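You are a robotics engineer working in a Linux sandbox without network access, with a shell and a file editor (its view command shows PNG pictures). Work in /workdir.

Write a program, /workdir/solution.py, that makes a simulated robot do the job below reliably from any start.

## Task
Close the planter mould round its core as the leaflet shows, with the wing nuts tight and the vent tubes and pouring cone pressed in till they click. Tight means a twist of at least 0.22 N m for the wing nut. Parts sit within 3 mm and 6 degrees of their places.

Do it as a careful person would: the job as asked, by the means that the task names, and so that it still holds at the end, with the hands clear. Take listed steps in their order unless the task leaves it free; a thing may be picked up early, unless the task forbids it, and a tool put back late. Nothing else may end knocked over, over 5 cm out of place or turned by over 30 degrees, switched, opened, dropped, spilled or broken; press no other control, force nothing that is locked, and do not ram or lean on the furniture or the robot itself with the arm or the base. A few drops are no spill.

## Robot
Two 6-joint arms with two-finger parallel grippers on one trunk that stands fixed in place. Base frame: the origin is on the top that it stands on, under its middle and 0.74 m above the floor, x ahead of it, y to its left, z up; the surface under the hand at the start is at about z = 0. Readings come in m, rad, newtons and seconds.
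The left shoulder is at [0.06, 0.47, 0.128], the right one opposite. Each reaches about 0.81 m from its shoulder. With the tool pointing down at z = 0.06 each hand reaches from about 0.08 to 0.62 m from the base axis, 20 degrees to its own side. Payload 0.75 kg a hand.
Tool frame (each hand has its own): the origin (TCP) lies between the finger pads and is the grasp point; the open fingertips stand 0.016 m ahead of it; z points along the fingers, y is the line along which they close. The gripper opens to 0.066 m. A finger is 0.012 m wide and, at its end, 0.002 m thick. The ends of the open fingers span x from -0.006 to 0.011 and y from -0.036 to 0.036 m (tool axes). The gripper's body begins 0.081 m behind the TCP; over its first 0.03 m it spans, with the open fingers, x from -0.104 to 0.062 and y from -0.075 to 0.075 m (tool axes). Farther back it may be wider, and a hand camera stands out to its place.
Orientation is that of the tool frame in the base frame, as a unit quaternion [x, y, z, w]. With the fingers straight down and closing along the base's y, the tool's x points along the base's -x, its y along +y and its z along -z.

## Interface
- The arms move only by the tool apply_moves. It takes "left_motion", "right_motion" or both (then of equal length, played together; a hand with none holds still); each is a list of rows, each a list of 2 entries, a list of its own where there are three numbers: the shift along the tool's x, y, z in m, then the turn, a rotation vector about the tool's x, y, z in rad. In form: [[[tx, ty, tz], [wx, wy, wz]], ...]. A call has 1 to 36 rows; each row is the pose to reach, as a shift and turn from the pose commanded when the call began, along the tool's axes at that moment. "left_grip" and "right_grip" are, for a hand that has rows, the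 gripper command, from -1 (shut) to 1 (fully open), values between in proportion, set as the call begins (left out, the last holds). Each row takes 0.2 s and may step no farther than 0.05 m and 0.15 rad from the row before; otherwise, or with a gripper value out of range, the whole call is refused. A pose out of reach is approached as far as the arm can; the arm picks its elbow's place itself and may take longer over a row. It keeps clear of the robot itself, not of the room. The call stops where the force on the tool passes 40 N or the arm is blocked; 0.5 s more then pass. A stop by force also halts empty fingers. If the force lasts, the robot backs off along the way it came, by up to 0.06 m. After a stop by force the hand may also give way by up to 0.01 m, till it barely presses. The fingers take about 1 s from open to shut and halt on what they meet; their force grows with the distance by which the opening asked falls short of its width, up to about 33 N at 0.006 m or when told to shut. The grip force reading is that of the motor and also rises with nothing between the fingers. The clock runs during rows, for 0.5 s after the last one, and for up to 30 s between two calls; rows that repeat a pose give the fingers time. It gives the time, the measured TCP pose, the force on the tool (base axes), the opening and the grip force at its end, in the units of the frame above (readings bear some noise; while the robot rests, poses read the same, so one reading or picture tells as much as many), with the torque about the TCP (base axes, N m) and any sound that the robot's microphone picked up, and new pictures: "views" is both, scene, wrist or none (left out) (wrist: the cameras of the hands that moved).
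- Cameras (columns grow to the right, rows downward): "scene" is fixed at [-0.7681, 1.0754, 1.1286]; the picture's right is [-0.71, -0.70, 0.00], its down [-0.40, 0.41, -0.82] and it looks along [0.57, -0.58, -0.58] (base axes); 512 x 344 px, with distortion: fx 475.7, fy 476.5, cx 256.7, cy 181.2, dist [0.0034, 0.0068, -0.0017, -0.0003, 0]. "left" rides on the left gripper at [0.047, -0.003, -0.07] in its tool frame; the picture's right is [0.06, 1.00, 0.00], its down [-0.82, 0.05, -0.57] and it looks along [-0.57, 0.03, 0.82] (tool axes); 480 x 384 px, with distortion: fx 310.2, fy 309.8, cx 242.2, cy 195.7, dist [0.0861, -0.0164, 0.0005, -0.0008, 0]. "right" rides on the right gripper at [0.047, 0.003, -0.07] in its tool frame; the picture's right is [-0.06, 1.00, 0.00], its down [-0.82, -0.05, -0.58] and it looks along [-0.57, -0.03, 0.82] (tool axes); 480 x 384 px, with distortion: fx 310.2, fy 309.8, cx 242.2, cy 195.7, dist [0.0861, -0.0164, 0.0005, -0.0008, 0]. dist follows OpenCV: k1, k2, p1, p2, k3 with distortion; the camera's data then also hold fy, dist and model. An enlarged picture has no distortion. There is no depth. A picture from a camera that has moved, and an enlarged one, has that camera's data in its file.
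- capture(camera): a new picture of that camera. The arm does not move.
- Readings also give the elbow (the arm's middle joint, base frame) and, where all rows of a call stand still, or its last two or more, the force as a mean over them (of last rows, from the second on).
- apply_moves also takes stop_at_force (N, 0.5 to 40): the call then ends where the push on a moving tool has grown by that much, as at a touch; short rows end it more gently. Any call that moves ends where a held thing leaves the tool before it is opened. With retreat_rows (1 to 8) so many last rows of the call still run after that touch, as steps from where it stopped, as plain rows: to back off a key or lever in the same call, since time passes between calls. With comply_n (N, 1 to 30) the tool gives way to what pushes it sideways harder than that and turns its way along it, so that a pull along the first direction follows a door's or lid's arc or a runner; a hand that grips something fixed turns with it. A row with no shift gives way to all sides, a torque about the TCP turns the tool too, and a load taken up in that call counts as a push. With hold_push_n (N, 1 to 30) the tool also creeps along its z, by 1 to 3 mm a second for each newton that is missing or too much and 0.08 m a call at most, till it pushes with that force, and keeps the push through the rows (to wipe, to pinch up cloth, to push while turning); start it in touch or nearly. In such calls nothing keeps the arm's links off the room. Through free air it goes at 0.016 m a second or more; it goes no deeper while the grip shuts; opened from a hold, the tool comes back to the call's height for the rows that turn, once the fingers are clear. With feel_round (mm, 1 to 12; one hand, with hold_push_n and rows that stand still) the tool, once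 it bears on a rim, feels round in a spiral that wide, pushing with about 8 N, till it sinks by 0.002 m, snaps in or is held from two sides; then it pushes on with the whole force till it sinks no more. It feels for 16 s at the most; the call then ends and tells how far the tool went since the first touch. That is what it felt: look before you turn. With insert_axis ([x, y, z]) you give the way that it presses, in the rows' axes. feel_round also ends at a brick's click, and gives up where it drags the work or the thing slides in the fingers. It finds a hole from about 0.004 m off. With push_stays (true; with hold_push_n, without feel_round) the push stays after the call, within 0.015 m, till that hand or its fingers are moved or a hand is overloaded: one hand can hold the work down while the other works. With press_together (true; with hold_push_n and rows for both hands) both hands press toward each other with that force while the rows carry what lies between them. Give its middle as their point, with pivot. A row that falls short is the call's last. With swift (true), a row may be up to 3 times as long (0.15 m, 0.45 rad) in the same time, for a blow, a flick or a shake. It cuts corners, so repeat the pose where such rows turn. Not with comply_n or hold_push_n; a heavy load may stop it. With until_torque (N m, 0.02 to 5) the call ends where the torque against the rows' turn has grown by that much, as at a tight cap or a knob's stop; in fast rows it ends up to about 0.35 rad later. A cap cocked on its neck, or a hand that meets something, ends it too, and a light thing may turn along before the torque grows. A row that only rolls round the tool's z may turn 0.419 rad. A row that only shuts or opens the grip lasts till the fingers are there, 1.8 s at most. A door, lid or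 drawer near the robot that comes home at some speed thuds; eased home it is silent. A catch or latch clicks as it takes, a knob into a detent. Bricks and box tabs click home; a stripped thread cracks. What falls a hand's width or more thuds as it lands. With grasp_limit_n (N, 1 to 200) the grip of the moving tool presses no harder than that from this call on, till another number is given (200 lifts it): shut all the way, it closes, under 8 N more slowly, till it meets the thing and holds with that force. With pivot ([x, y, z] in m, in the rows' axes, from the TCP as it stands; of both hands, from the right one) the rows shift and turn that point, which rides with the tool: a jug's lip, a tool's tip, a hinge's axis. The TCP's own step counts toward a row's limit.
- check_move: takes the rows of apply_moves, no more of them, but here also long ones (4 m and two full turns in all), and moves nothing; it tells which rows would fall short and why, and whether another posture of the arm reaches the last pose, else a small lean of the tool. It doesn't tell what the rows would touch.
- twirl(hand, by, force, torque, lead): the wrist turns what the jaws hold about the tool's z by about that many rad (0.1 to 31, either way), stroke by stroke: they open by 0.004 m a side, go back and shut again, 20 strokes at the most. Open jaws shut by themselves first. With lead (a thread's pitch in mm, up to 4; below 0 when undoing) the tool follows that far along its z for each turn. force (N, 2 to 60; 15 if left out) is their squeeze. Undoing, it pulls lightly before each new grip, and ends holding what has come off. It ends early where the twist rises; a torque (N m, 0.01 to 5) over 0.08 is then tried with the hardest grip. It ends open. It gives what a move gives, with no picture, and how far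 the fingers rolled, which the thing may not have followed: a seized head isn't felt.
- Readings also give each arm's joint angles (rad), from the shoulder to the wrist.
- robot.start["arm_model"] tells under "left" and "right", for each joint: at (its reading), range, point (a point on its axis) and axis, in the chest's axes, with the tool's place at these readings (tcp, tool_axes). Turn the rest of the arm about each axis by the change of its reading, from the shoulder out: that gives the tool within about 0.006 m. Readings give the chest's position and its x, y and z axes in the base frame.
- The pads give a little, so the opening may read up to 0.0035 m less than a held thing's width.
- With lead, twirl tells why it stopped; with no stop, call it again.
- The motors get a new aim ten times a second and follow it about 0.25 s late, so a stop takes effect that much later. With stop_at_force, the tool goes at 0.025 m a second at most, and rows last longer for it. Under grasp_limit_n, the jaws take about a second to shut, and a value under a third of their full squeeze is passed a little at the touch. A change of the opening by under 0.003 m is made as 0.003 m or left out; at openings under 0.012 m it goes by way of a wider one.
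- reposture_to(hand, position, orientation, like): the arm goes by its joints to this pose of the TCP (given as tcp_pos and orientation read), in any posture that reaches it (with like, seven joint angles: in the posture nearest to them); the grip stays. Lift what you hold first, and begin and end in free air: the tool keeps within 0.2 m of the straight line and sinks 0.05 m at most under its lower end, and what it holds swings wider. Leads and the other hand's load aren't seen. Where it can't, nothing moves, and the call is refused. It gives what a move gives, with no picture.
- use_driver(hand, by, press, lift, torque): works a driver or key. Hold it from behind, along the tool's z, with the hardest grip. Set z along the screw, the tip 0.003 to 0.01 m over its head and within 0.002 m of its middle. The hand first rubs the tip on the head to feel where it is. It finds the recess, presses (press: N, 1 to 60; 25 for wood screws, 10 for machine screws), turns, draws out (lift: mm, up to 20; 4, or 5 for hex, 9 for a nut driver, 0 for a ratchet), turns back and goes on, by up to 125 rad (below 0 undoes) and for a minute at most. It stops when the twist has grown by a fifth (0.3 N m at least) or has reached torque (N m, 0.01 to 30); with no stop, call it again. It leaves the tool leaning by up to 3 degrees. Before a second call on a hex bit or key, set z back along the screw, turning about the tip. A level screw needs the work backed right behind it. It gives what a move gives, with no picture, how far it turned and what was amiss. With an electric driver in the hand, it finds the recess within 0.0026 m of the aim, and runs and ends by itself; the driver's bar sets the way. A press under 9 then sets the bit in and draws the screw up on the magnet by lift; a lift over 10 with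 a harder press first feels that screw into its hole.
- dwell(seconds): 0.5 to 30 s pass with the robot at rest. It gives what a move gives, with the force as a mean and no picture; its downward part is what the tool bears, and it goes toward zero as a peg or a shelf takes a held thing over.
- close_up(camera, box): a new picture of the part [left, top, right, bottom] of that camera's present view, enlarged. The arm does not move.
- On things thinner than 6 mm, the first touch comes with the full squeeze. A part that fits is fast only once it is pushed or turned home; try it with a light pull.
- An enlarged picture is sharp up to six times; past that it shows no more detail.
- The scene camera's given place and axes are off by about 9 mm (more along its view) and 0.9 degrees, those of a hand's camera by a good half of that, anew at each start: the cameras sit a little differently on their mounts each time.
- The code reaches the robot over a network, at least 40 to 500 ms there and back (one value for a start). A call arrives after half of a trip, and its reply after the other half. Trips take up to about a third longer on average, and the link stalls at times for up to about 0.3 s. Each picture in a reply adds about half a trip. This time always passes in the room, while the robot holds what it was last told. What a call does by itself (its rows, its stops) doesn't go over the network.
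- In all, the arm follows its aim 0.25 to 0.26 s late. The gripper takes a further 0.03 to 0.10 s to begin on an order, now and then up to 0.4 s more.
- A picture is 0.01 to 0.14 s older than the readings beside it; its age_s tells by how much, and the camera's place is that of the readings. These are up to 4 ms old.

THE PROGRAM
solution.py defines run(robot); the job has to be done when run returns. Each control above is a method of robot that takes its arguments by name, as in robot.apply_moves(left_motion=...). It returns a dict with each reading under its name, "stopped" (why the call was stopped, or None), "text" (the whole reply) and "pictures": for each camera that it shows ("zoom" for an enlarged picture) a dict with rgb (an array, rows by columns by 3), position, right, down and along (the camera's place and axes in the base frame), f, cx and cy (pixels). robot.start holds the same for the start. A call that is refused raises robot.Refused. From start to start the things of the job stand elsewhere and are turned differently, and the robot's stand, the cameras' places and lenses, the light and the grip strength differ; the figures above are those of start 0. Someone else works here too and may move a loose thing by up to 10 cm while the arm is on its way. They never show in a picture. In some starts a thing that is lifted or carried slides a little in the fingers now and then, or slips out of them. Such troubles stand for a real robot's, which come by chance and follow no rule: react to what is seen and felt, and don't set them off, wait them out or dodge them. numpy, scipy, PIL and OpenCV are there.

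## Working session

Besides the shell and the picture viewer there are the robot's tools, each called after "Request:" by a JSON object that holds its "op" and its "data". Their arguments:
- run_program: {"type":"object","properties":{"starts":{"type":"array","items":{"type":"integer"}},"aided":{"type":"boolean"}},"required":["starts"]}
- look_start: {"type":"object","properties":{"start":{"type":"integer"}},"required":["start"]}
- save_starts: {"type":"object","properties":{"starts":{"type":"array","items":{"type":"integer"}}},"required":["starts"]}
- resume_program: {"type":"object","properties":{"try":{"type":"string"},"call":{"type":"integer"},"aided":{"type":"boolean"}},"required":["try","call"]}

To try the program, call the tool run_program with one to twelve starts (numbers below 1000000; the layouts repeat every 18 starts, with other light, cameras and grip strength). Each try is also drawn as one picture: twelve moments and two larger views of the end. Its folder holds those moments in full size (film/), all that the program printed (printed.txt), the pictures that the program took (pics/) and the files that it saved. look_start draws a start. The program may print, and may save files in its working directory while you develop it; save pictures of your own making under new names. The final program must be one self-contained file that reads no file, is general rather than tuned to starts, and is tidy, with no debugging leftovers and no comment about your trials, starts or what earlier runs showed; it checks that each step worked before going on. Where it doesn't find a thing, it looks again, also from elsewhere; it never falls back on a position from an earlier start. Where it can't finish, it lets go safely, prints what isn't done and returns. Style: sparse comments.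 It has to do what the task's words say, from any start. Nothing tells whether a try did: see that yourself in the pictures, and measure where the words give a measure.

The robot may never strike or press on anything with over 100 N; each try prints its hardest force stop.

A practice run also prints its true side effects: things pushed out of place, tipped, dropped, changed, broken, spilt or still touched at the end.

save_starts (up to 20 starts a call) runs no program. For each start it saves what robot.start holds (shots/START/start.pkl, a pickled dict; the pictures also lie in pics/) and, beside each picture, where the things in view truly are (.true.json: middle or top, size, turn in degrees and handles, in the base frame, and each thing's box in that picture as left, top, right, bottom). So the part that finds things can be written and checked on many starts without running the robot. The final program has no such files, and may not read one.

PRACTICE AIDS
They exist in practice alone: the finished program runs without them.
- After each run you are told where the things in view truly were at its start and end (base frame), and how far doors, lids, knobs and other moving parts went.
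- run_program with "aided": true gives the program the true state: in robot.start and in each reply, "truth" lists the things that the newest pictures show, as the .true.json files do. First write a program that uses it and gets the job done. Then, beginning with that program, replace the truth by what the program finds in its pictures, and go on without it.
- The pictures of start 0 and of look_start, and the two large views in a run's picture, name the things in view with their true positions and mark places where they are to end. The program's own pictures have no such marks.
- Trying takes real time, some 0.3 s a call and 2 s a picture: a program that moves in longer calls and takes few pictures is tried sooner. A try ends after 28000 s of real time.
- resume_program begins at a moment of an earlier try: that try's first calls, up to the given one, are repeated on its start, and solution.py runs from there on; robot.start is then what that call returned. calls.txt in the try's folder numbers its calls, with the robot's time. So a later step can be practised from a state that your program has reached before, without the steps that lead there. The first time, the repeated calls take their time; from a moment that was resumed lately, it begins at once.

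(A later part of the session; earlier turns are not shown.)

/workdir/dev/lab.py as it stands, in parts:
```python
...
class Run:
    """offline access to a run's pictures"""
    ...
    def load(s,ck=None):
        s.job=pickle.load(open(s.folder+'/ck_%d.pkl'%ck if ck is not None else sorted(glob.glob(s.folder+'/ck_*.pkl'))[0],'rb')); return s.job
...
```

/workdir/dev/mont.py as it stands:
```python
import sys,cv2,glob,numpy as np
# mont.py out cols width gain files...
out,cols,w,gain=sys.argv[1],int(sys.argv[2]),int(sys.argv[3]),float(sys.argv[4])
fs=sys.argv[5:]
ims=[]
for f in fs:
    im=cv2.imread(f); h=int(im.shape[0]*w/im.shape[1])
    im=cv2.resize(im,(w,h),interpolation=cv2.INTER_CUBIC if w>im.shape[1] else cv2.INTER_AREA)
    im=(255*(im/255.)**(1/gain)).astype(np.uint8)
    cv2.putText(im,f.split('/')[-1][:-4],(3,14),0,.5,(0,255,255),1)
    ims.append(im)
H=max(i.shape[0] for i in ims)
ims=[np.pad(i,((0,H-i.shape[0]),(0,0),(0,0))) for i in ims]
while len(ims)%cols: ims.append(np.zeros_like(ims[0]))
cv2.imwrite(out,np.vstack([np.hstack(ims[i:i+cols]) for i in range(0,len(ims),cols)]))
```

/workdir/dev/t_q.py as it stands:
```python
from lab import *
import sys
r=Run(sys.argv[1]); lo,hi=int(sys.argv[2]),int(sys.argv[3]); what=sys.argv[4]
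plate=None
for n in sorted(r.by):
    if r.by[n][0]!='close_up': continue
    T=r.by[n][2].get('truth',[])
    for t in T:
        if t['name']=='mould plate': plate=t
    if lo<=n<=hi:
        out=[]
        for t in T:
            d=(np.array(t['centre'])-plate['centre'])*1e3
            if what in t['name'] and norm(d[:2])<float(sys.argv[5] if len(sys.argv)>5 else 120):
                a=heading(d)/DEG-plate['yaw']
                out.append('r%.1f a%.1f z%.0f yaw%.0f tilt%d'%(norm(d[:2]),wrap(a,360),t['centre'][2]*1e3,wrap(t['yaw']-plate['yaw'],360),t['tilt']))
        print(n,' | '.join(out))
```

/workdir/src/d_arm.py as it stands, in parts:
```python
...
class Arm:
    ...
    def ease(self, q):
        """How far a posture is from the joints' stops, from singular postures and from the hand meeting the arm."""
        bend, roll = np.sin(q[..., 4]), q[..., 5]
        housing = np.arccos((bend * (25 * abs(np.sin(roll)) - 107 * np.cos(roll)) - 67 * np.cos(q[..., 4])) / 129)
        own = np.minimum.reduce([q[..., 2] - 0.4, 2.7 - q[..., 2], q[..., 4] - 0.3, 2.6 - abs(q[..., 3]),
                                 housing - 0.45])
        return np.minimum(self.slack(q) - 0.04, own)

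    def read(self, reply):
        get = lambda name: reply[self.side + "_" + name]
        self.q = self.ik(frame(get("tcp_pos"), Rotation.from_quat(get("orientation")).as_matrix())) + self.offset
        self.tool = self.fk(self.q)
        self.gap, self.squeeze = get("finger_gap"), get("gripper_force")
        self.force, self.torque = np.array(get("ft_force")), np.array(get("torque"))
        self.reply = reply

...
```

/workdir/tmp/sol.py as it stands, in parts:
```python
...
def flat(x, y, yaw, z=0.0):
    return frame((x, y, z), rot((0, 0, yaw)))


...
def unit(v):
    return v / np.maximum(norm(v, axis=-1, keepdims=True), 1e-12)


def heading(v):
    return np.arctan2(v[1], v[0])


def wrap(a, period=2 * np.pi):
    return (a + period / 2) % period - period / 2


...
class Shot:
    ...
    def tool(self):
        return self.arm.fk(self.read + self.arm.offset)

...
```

```bash
cd /workdir; sed -n '/== step 6/,/== step 7/p' runs/043_start27/o.txt | cut -c1-150 | head -22; sed -n '/== step 8/,/== step 9/p' runs/043_start27/o.txt | cut -c1-150 | head -8;  sed -n '/== step 11/,$p' runs/043_start27/o.txt | cut -c1-150 | grep -v "stroke\|^  at\|twist" | head -90
```

```text
== step 6 clip call 236 t=433
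  plans [0.3 0.3 0.3] [22, 22, 21]
  take clip left [0.306 0.466 0.047] 1.0 [-0. 0. -1.] 0
  locate ['0.66/91', '0.66/93', '0.64/93'] [ 2.1 0.3 -0.2 0.1 -0.1 -8.7]
  at [ 0.6 -0.7 -0.1 -0.1 -0.1 -0.2]
  gap 0.0205 30.2
  held 0.74/214 [-1.3 -0.3 -1.3 -1.3 0.5 0.4] 0.75/215 [-1.1 -0.4 -1.7 -1.4 0.4 0.4]
  mould 0.61/250 [ 0.6 0.1 0.2 0. -0.1 -0.1]
  off [ 1.1 0.7 -12.1] [-0.3 1. 0.3]
  held 0.74/212 [-1.3 -0.3 -1.3 -1.2 0.5 0.4] 0.74/211 [-1.2 -0.3 -1.6 -1.3 0.5 0.5]
  mould 0.61/253 [ 0.4 0.2 -0.1 0.1 -0.2 -0.2]
  off [-0.3 0. 0.1] [-0.2 -0.5 -0.1]
  height [-0.3 0.3 -1.9] [ 1.9 -3.4 3. ]
   [252 apply_moves]  the left tool went since the first touch: [-0.0002, 0.0014, -0.0006]
  height [ -0.6 1.4 -11.5] [-2.7 1.4 6.3]
  height [-0.9 1.3 81.8] [-2.7 1.4 6.3]
   [253 apply_moves]  the left tool went since the first touch: [0.0006, -0.0005, -0.0003]
  height [ 0.4 0.4 81.7] [-2.5 2.3 12.6]
   [254 apply_moves]  the left tool went since the first touch: [0.0008, -0.0001, 0.0]
  height [ 1.1 0.3 81.5] [-4.7 3.2 7.2]
   [255 apply_moves]  the left tool went since the first touch: [0.0006, 0.0003, 0.0]
  height [ 1.7 0.5 81.4] [-5. 4.5 6.8]
== step 8 clip call 306 t=643
  plans [inf] [1]
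  relay (np.float64(9.1), 'left', array([400.,  70.,   0.,   0.,   0., 180.]))
  take clip left [0.179 0.196 0.011] -0.0 [-0. 0.87 -0.5 ] 3
  locate ['0.08/120', '0.13/105', '0.22/100'] [15.2 25.8 -2.2 89.6 74.6 99.3]
  TROUBLE a clip went missing
    truth []
  found clip 0.69 (0.17,0.29)|0.28 (0.15,0.33)
== step 11 wing nut call 439 t=972
  plans [3.5 8.7 inf] [26, 40, 37]
  take wing nut right [ 0.092 -0.279 0.009] 0.0 [-0. -0.64 -0.77] 1
  locate ['0.75/120', '0.76/120', '0.42/107', '0.42/99'] [-0.1 2.8 1.1 -0.6 0.4 1.9]
  gap 0.0389 29.9
  held 0.67/220 [ 0.2 0.4 0. 0.4 3.4 -0.1] 0.58/220 [-1.7 -0.1 3.2 0. 4.9 -0.8]
  mould 0.63/30 [ 1.6 0.4 0.2 0. 0.3 -0.1]
  off [ 6.6 0.2 -8.8] [-2.6 -2.6 -0.6]
  held 0.59/220 [0.3 0.4 0. 0.3 3.3 0.1] 0.48/220 [-2.3 0.3 4.2 2.9 7.4 -0.2]
  mould 0.54/38 [1.9 0.6 0. 0. 0.3 0.2]
  off [1.7 1.1 0.4] [ 0.7 -0.1 0.1]
  height [-2. 0.5 6.6] [ 2.8 10.5 1.9]
   [465 apply_moves] stopped in row 2 (right hand): it sank and bears again, or is held from two sides; the commanded pose is now the measured one the
  height [ 1.7 -0.7 -5.6] [-2. -5.3 -3.1]
  held 0.53/220 [ 1.1 0.3 -0.2 0.5 1.4 0.1] 0.39/220 [-5. -0.6 10.5 1.6 7.2 -0.4]
  mould 0.34/46 [-1.2 -2.2 0.5 0. 0.1 0.5]
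  off [2.2 5.8 4.3] [ 0.3 0.7 -2.5]
  held 0.54/220 [ 0.7 0.2 -0.6 0.3 1.9 0.7] 0.42/220 [-1.8 0.1 3.4 2.9 5.3 0.8]
  mould 0.51/43 [-1.6 0.1 -0.7 -0.1 0.1 0.5]
  off [1.7 2.2 4. ] [0.3 0.5 0.6]
  height [-0.4 1.1 3.4] [ 5. 18. -3.]
   [483 apply_moves]  the right tool went since the first touch: [-0.0004, 0.0017, -0.0024]
  height [-1.9 3.3 -6.3] [-2.7 -8.5 9.6]
  held 0.55/220 [ 0.5 -0.1 -0.5 -0.2 -0.7 1.1] 0.41/220 [-2.2 -0.9 4.5 0.7 0.3 0.5]
  mould 0.62/32 [-1.9 2. 0.2 0. 0.2 -0.2]
  off [ 1.6 -1.9 6.2] [-1.4 1.7 2.5]
  held 0.57/220 [ 0.2 0.1 -0.7 0. 0.5 0.8] 0.40/220 [-4.5 -1. 7.8 0. 5.6 -1.2]
  mould 0.60/36 [-2.4 1.5 0.2 0. 0.2 0.1]
  off [ 2.5 -0.3 4.9] [-0.4 -0. -0.7]
  height [-1.2 1.7 3.3] [-1.4 5. -5.1]
   [501 apply_moves] stopped in row 2 (right hand): it sank and bears again, or is held from two sides; the commanded pose is now the measured one the
  height [-2.1 5.7 -6.1] [-2.9 -7.6 -3.8]
  held 0.59/220 [-0.4 0.1 -1.5 -0.3 -1.9 1.1] 0.41/190 [-4.7 -0.8 6.1 -0.8 1.2 -0.3]
  mould 0.60/23 [-4.1 1.7 0.2 0. 0.1 0.1]
  off [ 4.6 -1.1 5. ] [-1.8 -0.7 2.4]
  held 0.43/220 [-1.3 -0.2 0.2 0.4 0.1 -0.1] 0.40/220 [-6.7 -0.9 8.5 0.4 5.5 -0.4]
  mould 0.48/29 [-2.4 1.9 0.1 0. 0.1 0. ]
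  off [ 3.1 -0.5 3.6] [-1.3 -0.4 -1.5]
  height [-2.9 0.1 4.4] [ 1.3 20.6 -15.7]
   [519 apply_moves]  the right tool went since the first touch: [-0.0024, 0.0002, 0.0001]
  height [-5.8 2.4 -4.6] [-2.5 10. -3.4]
  TROUBLE the wing nut did not go in
    truth [('ge clip', [0.237, 0.012, 0.06], 180)]
   [522 apply_moves] stopped in row 5 (right hand): the held thing left the tool; the commanded pose is now the measured one stopped in row 5 (right h
  trouble in recover a wing nut went missing
  found wing nut 0.59 (0.19,0.19)|0.46 (0.17,0.19)|0.46 (0.14,0.19)|0.29 (0.12,0.20)
  plans [8.7 inf] [40, 37]
  relay (np.float64(4.3), 'right', array([ 155.,  -70.,    0.,    0.,    0., -150.]))
  take wing nut right [ 0.266 -0.309 0.009] -0.0 [ 0. -0.77 -0.64] 8
  locate ['0.76/120', '0.74/120', '0.75/120'] [-3.4 0.4 -0.1 0.2 -0.9 -0.2]
  TROUBLE the fingers did not get round a wing nut
    truth [('ge clip', [0.237, 0.016, 0.06], 180)]
  plans [10.7 inf] [41, 37]
  relay (np.float64(5.0), 'right', array([259.8,  33.4, 116. ,   0. ,   0. , 125.2]))
  take wing nut right [ 0.263 -0.309 0.009] 0.0 [ 0. -0.87 -0.5 ] 8
  locate ['0.77/120', '0.77/119', '0.78/119'] [-0.5 -0.2 -0.3 -1.2 -0.7 0. ]
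  TROUBLE the fingers did not get round a wing nut
    truth [('ge clip', [0.237, 0.016, 0.06], 180)]
  plans [10.8 inf] [41, 37]
  relay (np.float64(5.3), 'right', array([ 219.9,   29.8,  116. ,    0. ,    0. , -174.8]))
  take wing nut right [ 0.262 -0.309 0.009] -0.0 [ 0. -0.97 -0.26] 8
  locate ['0.80/89', '0.79/88', '0.79/90'] [-0.2 0.4 -0.3 -0.5 -0.6 0.1]
  gap 0.0389 29.7
  held 0.75/220 [-1.4 0.2 -1.9 0.2 0.5 -0.4] 0.76/220 [-1.3 0.2 -2.2 0.3 0.7 -0.5]
  plans [0.2 inf] [25, 37]
  take wing nut left [0.22 0.03 0.127] 1.0 [ 0. 0. -1.] 0
  mould 0.11/53 [-1.4 2.1 -0.4 0. -0.1 -0.1]
  examine 0.34/220 [-3.5 1.4 4.1 -0.4 -2.9 -0.3] 0.12/220 [-0.3 -0.2 1.1 0.1 0.4 -5.7] 0.36/220 [-4.6 2.3 2. 0.4 1.4 0.9]
  gap 0.0389 30.0
  held 0.55/220 [-0.2 0. 0.9 -1. -1.7 0.7] 0.58/220 [-0.5 -0.2 1.4 -1.7 -1.9 0.8]
  mould 0.19/210 [-1.3 0.8 -0.7 0.1 -0.3 -1. ]
  mould 0.55/209 [-2.8 3.7 -0.7 0. 0.6 -2.9]
  off [ 0.8 7.4 -9.7] [ 1.1 2.5 -1.9]
  held 0.32/220 [ 0.9 0.3 0.4 0.2 2.8 -0.1] 0.54/220 [ 2. 0.1 -3.8 0.3 -21.8 -0.6]
  mould 0.53/203 [ 0.2 0.4 -0.5 0.1 0.4 0.1]
  off [-0.5 6.7 -8.7] [20.2 4.8 -1.3]
  height [-2. 1.6 2.6] [-3.3 -8.3 20.1]
   [576 apply_moves]  the left tool went since the first touch: [0.0002, -0.0001, -0.0011]
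  height [-1.7 1.9 -5.4] [-7.5 0.1 10.4]
  held 0.62/220 [-1. 0.1 -1.4 0.4 -0.4 -0.2] 0.61/220 [-0.9 0.2 -1.6 1. -0.4 0.2]
  mould 0.15/41 [-0.6 1.5 0.2 0.1 0. 0.1]
  off [-9. -7.6 -3.3] [-3.9 -1.6 -1.3]
  held 0.53/220 [-1.4 0. -1.3 0.1 3.7 -0.3] 0.54/220 [-1.8 0.3 -1. 1.6 5. 0.5]
  mould 0.21/119 [ 1.6 0.8 0.6 -0.1 0.1 0.1]
  mould 0.60/140 [ 3.2 1.2 0.4 -0.1 0.7 -2.6]
  off [ 0.4 -2.4 2.8] [-5.4 0.6 -3.3]
  height [ 0.5 -0.5 4.6] [-0.5 -2.5 12.4]
   [593 apply_moves]  the left tool went since the first touch: [-0.0008, 0.0014, -0.0031]
  height [-0.5 0.8 -5.5] [-2. 0. 10.4]
  mould 0.47/184 [ 1.5 2.7 -0.9 0. 0.3 0.1]
```

```bash
cd /workdir/dev; python t_q.py 043_start27 236 266 clip 130;  python t_q.py 043_start27 245 258 quarter; sed -n '/== step 6/,/== step 7/p' ../runs/043_start27/o.txt | cut -c1-150 | sed -n '23,34p'; ls ../runs/043_start27/d_02[456]* | xargs -n1 basename | tr '\n' ' '; python mont.py /workdir/tmp/m.jpg 2 640 1.3 $(ls ../runs/043_start27/d_02[45]*_m.jpg | tail -3) $(ls ../runs/043_start27/d_04[567]*_m.jpg | head -3)
```

```text
236 r83.3 a179.8 z60 yaw-179 tilt0
239 r83.3 a179.8 z60 yaw-179 tilt0
244 r83.5 a-88.8 z166 yaw-91 tilt1 | r83.3 a179.8 z60 yaw-179 tilt0
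250 r84.2 a-90.9 z155 yaw-90 tilt0 | r83.3 a179.8 z60 yaw-179 tilt0
259 r85.3 a-90.3 z144 yaw-89 tilt1 | r82.4 a-179.4 z60 yaw-179 tilt0
262 r85.3 a-90.3 z144 yaw-89 tilt1 | r82.4 a-179.4 z60 yaw-179 tilt0
264 r85.3 a-90.3 z144 yaw-89 tilt1 | r82.4 a-179.4 z60 yaw-179 tilt0
266 r85.3 a-90.3 z144 yaw-89 tilt1 | r82.4 a-179.4 z60 yaw-179 tilt0
250 r61.7 a-45.4 z63 yaw-46 tilt0 | r61.0 a44.0 z63 yaw45 tilt0 | r61.1 a135.3 z63 yaw134 tilt0 | r60.3 a-135.3 z63 yaw-134 tilt0
   [256 apply_moves]  the left tool went since the first touch: [0.0006, 0.0006, -0.0001]
  mould 0.38/237 [ 0.5 0. -0.7 -0.2 -0.4 0. ]
  mould 0.39/237 [ 0.6 -0.1 -1. -0.2 -0.6 0.1]
  examine 0.13/160 [-0.1 0.6 0.3 1.7 -0.3 6.7] 0.13/160 [-0.1 0.6 0.3 1.7 -0.3 6.7] 0.16/194 [-6.1 -0.8 17.2 1.3 3.2 5.2]
  mould 0.50/244 [ 0.3 0.5 -0.8 0.1 -0.1 0. ]
  examine 0.13/142 [-0.8 0.3 1.2 2.2 0.5 1.6] 0.13/142 [-0.8 0.3 1.2 2.2 0.5 1.6] 0.17/116 [-3.8 1.7 0.3 4.9 0.8 18.8]
  TROUBLE a clip went missing
    truth [('ge clip', [0.232, 0.178, 0.144], 1)]
  found clip 0.56 (0.18,0.20)|0.47 (0.35,0.13)|0.37 (0.35,0.11)|0.31 (0.14,0.22)
  plans [0.2 0.2 inf] [22, 21, 1]
  take clip left [0.36 0.478 0.046] 1.0 [-0. 0. -1.] 0
  locate ['0.64/99', '0.63/99', '0.62/101'] [-0.3 -0.4 -0.1 0. 0. -1.1]
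d_0244_m.jpg d_0250_m.jpg d_0259_m.jpg d_0259_x.jpg d_0262_m.jpg d_0262_x.jpg 
```

View /workdir/tmp/m.jpg

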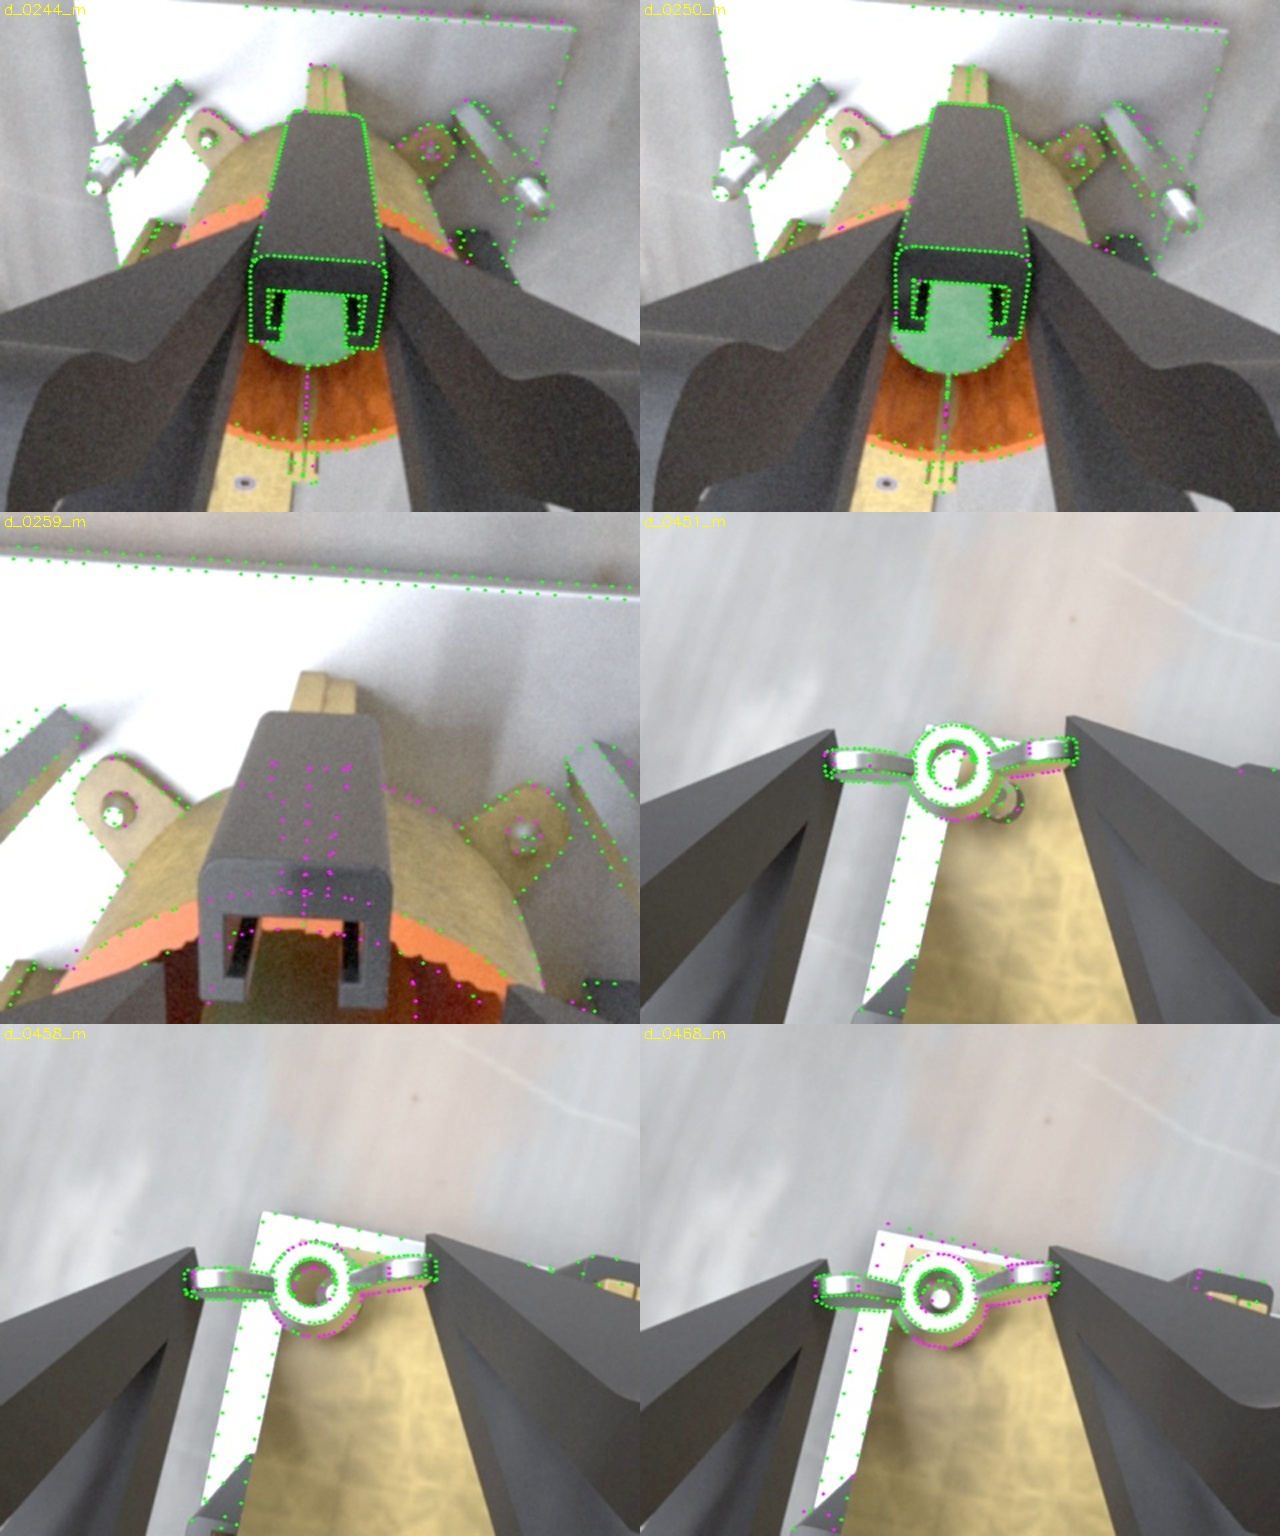

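```bash
cd /workdir/dev; cat > t_bias.py <<'E'
"""line-up estimate against the truth"""
from lab import *
import sys,re
np.set_printoptions(precision=1,suppress=True,linewidth=200)
NAME={'quarter':'mould quarter','clip':'flange clip','wing':'wing nut','vent':'vent tube'}
rows={}
for d in sorted(x for p in sys.argv[1:] for x in glob.glob('/workdir/runs/%s_*'%p)):
    log=pickle.load(open(d+'/log.pkl','rb')); by={n:o for n,nm,a,o in log}
    calls=[int(os.path.basename(f)[2:6]) for f in sorted(glob.glob(d+'/d_*_m.jpg'))]
    k=-1; prev=''; last=None; plate=None
    for l in open(d+'/o.txt'):
        w=l.split()
        if not w: continue
        if w[0]=='take': kind=w[1]; side=[x for x in w if x in('left','right')][0]; grip=np.array(re.findall(r'\[([^\]]*)\]',l)[1].split(),float)
        if w[0]=='mould' and prev!='mould': k+=1
        if w[0]=='off' and kind in NAME and k<len(calls):
            e=np.array(' '.join(re.findall(r'\[([^\]]*)\]',l)).split(),float); n=calls[k]
            for m in range(n,0,-1):
                pl=[t for t in by.get(m,{}).get('truth',[]) if t['name']=='mould plate']
                if pl: break
            pl=pl[0]; P=flat(*pl['centre'][:2],pl['yaw']*DEG)
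            cam=by[n]['cams']['zoom']
            z={'quarter':.073,'clip':.13,'wing':.135,'vent':.138}[kind]
            T=[t for t in by[n].get('truth',[]) if t['name']==NAME[kind] and t['centre'][2]>z]
            if len(T)==1 and T[0]['tilt']<4 and norm(e[:3])<6:
                c=np.array(T[0]['centre']); r={'quarter':(63 if c[2]>.12 else 61.5),'clip':82.3,'wing':94,'vent':43}[kind]
                d0=c[:2]-P[:2,3]; a=heading(d0); first=(45 if kind in('quarter','wing') else 0)+pl['yaw']; a0=a-wrap(a-first*DEG,np.pi/2)
                goal=P[:2,3]+r*MM*np.array([np.cos(a0),np.sin(a0)])
                h={'quarter':45,'clip':42,'wing':11.5,'vent':24.5}[kind]
                est=-(e[:3]+np.cross(e[3:]*DEG,[0,0,h]))
                zt={'quarter':(158 if c[2]>.12 else 80),'clip':153.3,'wing':141.5,'vent':143.9}[kind]
                err=np.r_[(c[:2]-goal)*1e3,c[2]*1e3-zt]-est
                R=rot([0,0,-a0]); v=unit(c-cam['position']); Rv=rot([0,0,-heading(v)])
                rows.setdefault(kind,[]).append((os.path.basename(d),n,side,R@err,Rv@err,R@v))
        prev=w[0]
for kind,L in rows.items():
    A=np.array([x[3] for x in L]); B=np.array([x[4] for x in L])
    print(kind,len(L),'radial/tang/z mean',A.mean(0),'sd',A.std(0),'| along view/across',B.mean(0),B.std(0))
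    if kind=='clip':
        for x in L: print('   ',x[0],x[1],x[2],x[3],x[5])
E
timeout 250 python t_bias.py 042 043; cat > a_tmp.py <<'E'
from lab import *
np.set_printoptions(precision=3,suppress=True,linewidth=200)
r=Run('043_start27'); arm=r.job.arms[1]
for n in range(449,470):
    nm,a,o=r.by[n]
    if 'right_joint angles' in o: arm.read(o); print(n,nm[:5],arm.q,arm.tool[:3,3],arm.tool[:3,2],o['right_ft_force'],'%.2f'%arm.ease(arm.q))
E
python a_tmp.py
```

```text
quarter 146 radial/tang/z mean [-0.6  0.1 -0. ] sd [0.6 0.8 0.8] | along view/across [-0.3 -0.1 -0. ] [0.8 0.8 0.8]
clip 71 radial/tang/z mean [1.  0.3 0.9] sd [1.1 1.  0.8] | along view/across [-1.1 -0.   0.9] [1.2 0.7 0.8]
    042_start1 202 left [ 0.8 -0.6  1.3] [-0.4 -0.  -0.9]
    042_start1 218 left [ 0.8 -0.1  0.5] [-0.4 -0.  -0.9]
    042_start1 238 left [ 0.3  0.1 -0.5] [-0.2 -0.  -1. ]
    042_start1 258 left [ 0.8 -1.5 -0. ] [-0. -0. -1.]
    042_start13 210 left [ 0.1 -0.1  1.3] [ 0.3  0.  -0.9]
    042_start13 229 left [0.9 0.1 1.4] [-0.4  0.  -0.9]
    042_start13 245 left [-0.6  1.8  2.9] [-0.1 -0.  -1. ]
    042_start15 213 left [1.1 0.7 2.4] [-0.4 -0.  -0.9]
    042_start15 233 left [ 1.4 -0.3  1.3] [-0.4 -0.  -0.9]
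    042_start15 253 left [2.2 1.2 1.9] [ 0. -0. -1.]
    042_start15 280 left [-5.1  6.1  4.2] [ 0. -0. -1.]
    042_start15 352 right [ 1.3 -0.2  0.5] [ 0.2 -0.  -1. ]
    042_start8 222 left [0.6 0.1 0.9] [-0.3 -0.  -0.9]
    042_start8 242 left [1.  0.6 0.5] [-0.4 -0.  -0.9]
    042_start8 266 left [1.  0.3 1.1] [ 0.1  0.  -1. ]
    043_start21 252 left [2.1 0.7 1.5] [-0.4 -0.  -0.9]
    043_start21 264 left [1.6 0.5 0.5] [-0.4 -0.  -0.9]
    043_start21 281 left [1.4 0.9 1.3] [-0.4 -0.  -0.9]
    043_start21 291 left [1.3 0.  0.9] [-0.4 -0.1 -0.9]
    043_start21 294 left [1.2 0.3 0.4] [-0.4 -0.1 -0.9]
    043_start21 314 left [1.7 1.  0.9] [-0.3 -0.  -0.9]
    043_start21 321 left [1.2 0.4 0.2] [-0.4 -0.  -0.9]
    043_start21 328 left [ 1.4 -0.2  0.7] [-0.4 -0.  -0.9]
    043_start21 335 left [1.3 0.2 0.6] [-0.4 -0.  -0.9]
    043_start21 357 left [1.1 0.3 1.4] [-0.4 -0.  -0.9]
    043_start21 369 left [ 1.9 -1.1  1.9] [-0.4 -0.  -0.9]
    043_start21 376 left [1.  0.5 1.1] [-0.4 -0.  -0.9]
    043_start21 388 left [1.8 0.2 1. ] [-0.4 -0.  -0.9]
    043_start21 410 left [1.7 0.8 0.6] [-0.3 -0.  -0.9]
    043_start21 422 left [1.6 0.  0.8] [-0.4 -0.  -0.9]
    043_start21 431 left [ 1.4  0.6 -0.6] [-0.4 -0.  -0.9]
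    043_start21 436 left [ 3.2  1.2 -0.2] [-0.4 -0.  -0.9]
    043_start21 439 left [ 2.9  0.9 -0.1] [-0.4 -0.  -0.9]
    043_start21 464 left [2.7 0.8 0.7] [-0.4 -0.  -0.9]
    043_start21 481 left [1.1 0.6 0.6] [-0.4 -0.1 -0.9]
    043_start21 490 left [ 1.5 -0.3  0.7] [-0.4 -0.1 -0.9]
    043_start21 497 left [1.6 0.7 0.5] [-0.4 -0.  -0.9]
    043_start21 524 left [2.2 0.7 1.1] [-0.3 -0.  -0.9]
    043_start21 532 left [ 2.3 -0.   0.2] [-0.4 -0.1 -0.9]
    043_start21 539 left [1.8 0.5 0.9] [-0.4 -0.  -0.9]
    043_start21 548 left [3.  0.5 0.5] [-0.4 -0.1 -0.9]
    043_start21 568 left [1.5 0.5 1.1] [-0.4 -0.  -0.9]
    043_start21 577 left [ 1.3 -0.   0.9] [-0.4 -0.  -0.9]
    043_start21 585 left [1.6 0.4 0.3] [-0.4 -0.  -0.9]
    043_start21 595 left [1.7 0.6 1. ] [-0.4 -0.  -0.9]
    043_start22 212 left [-0.7 -1.2  0.4] [-0.1 -0.  -1. ]
    043_start22 230 left [ 0.5 -0.2 -0.5] [-0.4 -0.  -0.9]
    043_start22 251 left [ 0.9  0.3 -0.3] [-0.4 -0.1 -0.9]
    043_start22 272 left [ 1.5 -2.3 -0.4] [ 0.  0. -1.]
    043_start23 204 left [ 0.2 -0.1  1.4] [-0.3 -0.  -0.9]
    043_start23 222 left [0.4 0.8 1.5] [-0.4 -0.1 -0.9]
    043_start23 242 left [1.1 0.3 0.7] [ 0.1  0.  -1. ]
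    043_start23 259 left [-0.1 -0.7  0.7] [ 0.4  0.1 -0.9]
    043_start26 216 left [ 1.1 -1.5  1.9] [-0.3 -0.  -0.9]
    043_start26 233 left [-0.  -0.4  1. ] [-0.4 -0.  -0.9]
    043_start26 252 left [ 1.3 -0.4  2.1] [ 0.  0. -1.]
    043_start26 274 left [ 0.2 -0.5  1.8] [-0.  0. -1.]
    043_start26 281 left [ 0.1 -0.1  2.3] [-0.  0. -1.]
    043_start26 283 left [ 0.2 -0.2  1.9] [ 0.  0. -1.]
    043_start27 231 left [ 2.  -0.4  0.8] [-0.3  0.  -0.9]
    043_start27 250 left [ 2.1 -0.7  1.8] [-0.3 -0.  -0.9]
    043_start27 283 left [1.  0.2 0.3] [-0.3 -0.  -1. ]
    043_start27 301 left [1.1 0.9 0.2] [-0.2 -0.1 -1. ]
    043_start33 214 left [1.7 0.7 0.6] [-0.4 -0.  -0.9]
    043_start33 232 left [0.5 0.  0.5] [-0.4 -0.  -0.9]
    043_start33 256 left [0.1 1.3 1.9] [ 0. -0. -1.]
    043_start33 278 left [1.2 0.4 1. ] [-0. -0. -1.]
    043_start34 197 left [-0.3  1.2  0.6] [ 0.4  0.1 -0.9]
    043_start34 217 left [-0.5  0.6  1.7] [ 0.4 -0.  -0.9]
    043_start34 237 left [-1.3  0.2  1.4] [ 0.3  0.1 -0.9]
    043_start34 259 left [1.2 0.4 0.7] [-0.4 -0.1 -0.9]
wing 25 radial/tang/z mean [ 0.1 -0.4 -0.2] sd [1.  1.3 1.1] | along view/across [ 0.2  0.1 -0.2] [1.2 1.2 1.1]
vent 17 radial/tang/z mean [0.2 1.1 0.8] sd [0.9 1.9 1.3] | along view/across [-0.5 -1.1  0.8] [0.8 1.9 1.3]
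449 apply [ 2.244 -0.034  2.602 -0.798  1.218  2.605] [ 0.078 -0.277  0.049] [ 0.751  0.136 -0.646] [1.7, 5.0, -8.1] 0.10
450 apply [1.28  0.592 1.081 0.513 0.957 2.311] [0.159 0.142 0.159] [-0.242  0.594 -0.768] [-0.3, 0.6, 3.5] 0.58
452 apply [1.289 0.627 1.027 0.447 1.    2.363] [0.162 0.144 0.151] [-0.218  0.558 -0.801] [-3.3, -14.2, -0.7] 0.53
453 apply [1.29  0.627 1.021 0.437 1.01  2.366] [0.162 0.143 0.152] [-0.214  0.553 -0.805] [1.7, 1.6, -3.4] 0.53
454 apply [1.291 0.625 1.021 0.431 1.003 2.371] [0.163 0.144 0.153] [-0.206  0.557 -0.804] [5.0, 13.9, -1.2] 0.53
455 apply [1.291 0.624 1.029 0.431 0.997 2.377] [0.163 0.144 0.151] [-0.205  0.557 -0.805] [4.7, 15.7, 0.7] 0.52
456 apply [1.292 0.622 1.032 0.428 0.992 2.367] [0.163 0.143 0.151] [-0.201  0.558 -0.805] [4.7, 17.5, 0.0] 0.53
457 apply [1.293 0.621 1.033 0.422 0.998 2.374] [0.163 0.142 0.151] [-0.2    0.553 -0.809] [2.2, 7.5, -2.3] 0.52
459 apply [1.293 0.619 1.038 0.415 0.982 2.37 ] [0.165 0.143 0.151] [-0.189  0.561 -0.806] [2.1, 10.3, -1.2] 0.53
460 apply [1.293 0.62  1.035 0.417 0.982 2.368] [0.165 0.144 0.151] [-0.19   0.563 -0.804] [2.7, 6.1, -1.2] 0.53
461 apply [1.293 0.618 1.04  0.42  0.984 2.372] [0.164 0.143 0.151] [-0.194  0.56  -0.805] [1.6, 6.2, -1.2] 0.52
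462 apply [1.293 0.62  1.035 0.415 0.99  2.376] [0.165 0.143 0.151] [-0.192  0.557 -0.808] [0.5, 3.5, -2.2] 0.52
463 apply [1.293 0.619 1.036 0.421 0.989 2.373] [0.164 0.143 0.152] [-0.195  0.559 -0.806] [1.7, 8.0, -0.1] 0.52
464 apply [1.293 0.61  1.062 0.436 0.958 2.347] [0.163 0.144 0.151] [-0.196  0.573 -0.796] [2.8, 10.5, 1.9] 0.55
465 apply [1.274 0.592 1.132 0.517 0.89  2.232] [0.167 0.143 0.146] [-0.216  0.609 -0.763] [-2.0, -5.3, -3.1] 0.58
466 apply [1.279 0.592 1.115 0.489 0.938 2.262] [0.163 0.138 0.146] [-0.222  0.578 -0.786] [-5.5, -11.4, -16.9] 0.58
467 repos [1.279 0.592 1.113 0.487 0.942 2.262] [0.163 0.137 0.146] [-0.222  0.575 -0.787] [-0.8, 4.0, -10.3] 0.58
469 apply [1.286 0.597 1.101 0.462 0.946 2.314] [0.163 0.139 0.146] [-0.21   0.57  -0.794] [-6.5, -28.2, -1.5] 0.57
```

```bash
cd /workdir && wc -l src/*.py dev/*.py && ls
```

```text
   197 src/a_geom.py
   174 src/b_vision.py
   222 src/c_parts.py
   231 src/d_arm.py
   106 src/e_fit.py
   191 src/f_plan.py
   157 src/g_find.py
   181 src/h_hands.py
   150 src/i_start.py
   205 src/j_carry.py
   313 src/k_build.py
     6 dev/a_tmp.py
    56 dev/base.py
    26 dev/build.py
    14 dev/dbg.py
    78 dev/eng.py
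   134 dev/ex.py
    20 dev/fit_base.py
    50 dev/fit_finger.py
    13 dev/fit_lid.py
    15 dev/fit_parts.py
    15 dev/fit_plate.py
     9 dev/fit_plate2.py
     9 dev/full.py
    44 dev/kin0.py
   156 dev/lab.py
    16 dev/leaf.py
    15 dev/mont.py
    13 dev/part.py
    21 dev/servo0.py
    17 dev/servo1.py
    23 dev/servo2.py
    14 dev/servo3.py
     9 dev/servo4.py
    12 dev/servo5.py
    38 dev/servo6.py
    26 dev/servo7.py
    17 dev/servo8.py
    31 dev/servo9.py
    82 dev/shapes.py
     5 dev/show7.py
    25 dev/show8.py
     3 dev/t1.py
    40 dev/t_bias.py
     8 dev/t_blk.py
    15 dev/t_cover.py
    39 dev/t_find.py
    13 dev/t_fing.py
    16 dev/t_fing2.py
    20 dev/t_fing3.py
    13 dev/t_flip.py
    19 dev/t_moved.py
    35 dev/t_plan.py
    17 dev/t_q.py
     9 dev/t_rep.py
    11 dev/t_scene.py
    22 dev/t_show.py
    12 dev/t_side.py
    24 dev/t_take.py
    31 dev/test_cal.py
  3483 total
ck
dev
pics
runs
shots
solution.py
src
src_old
start0
tmp
```

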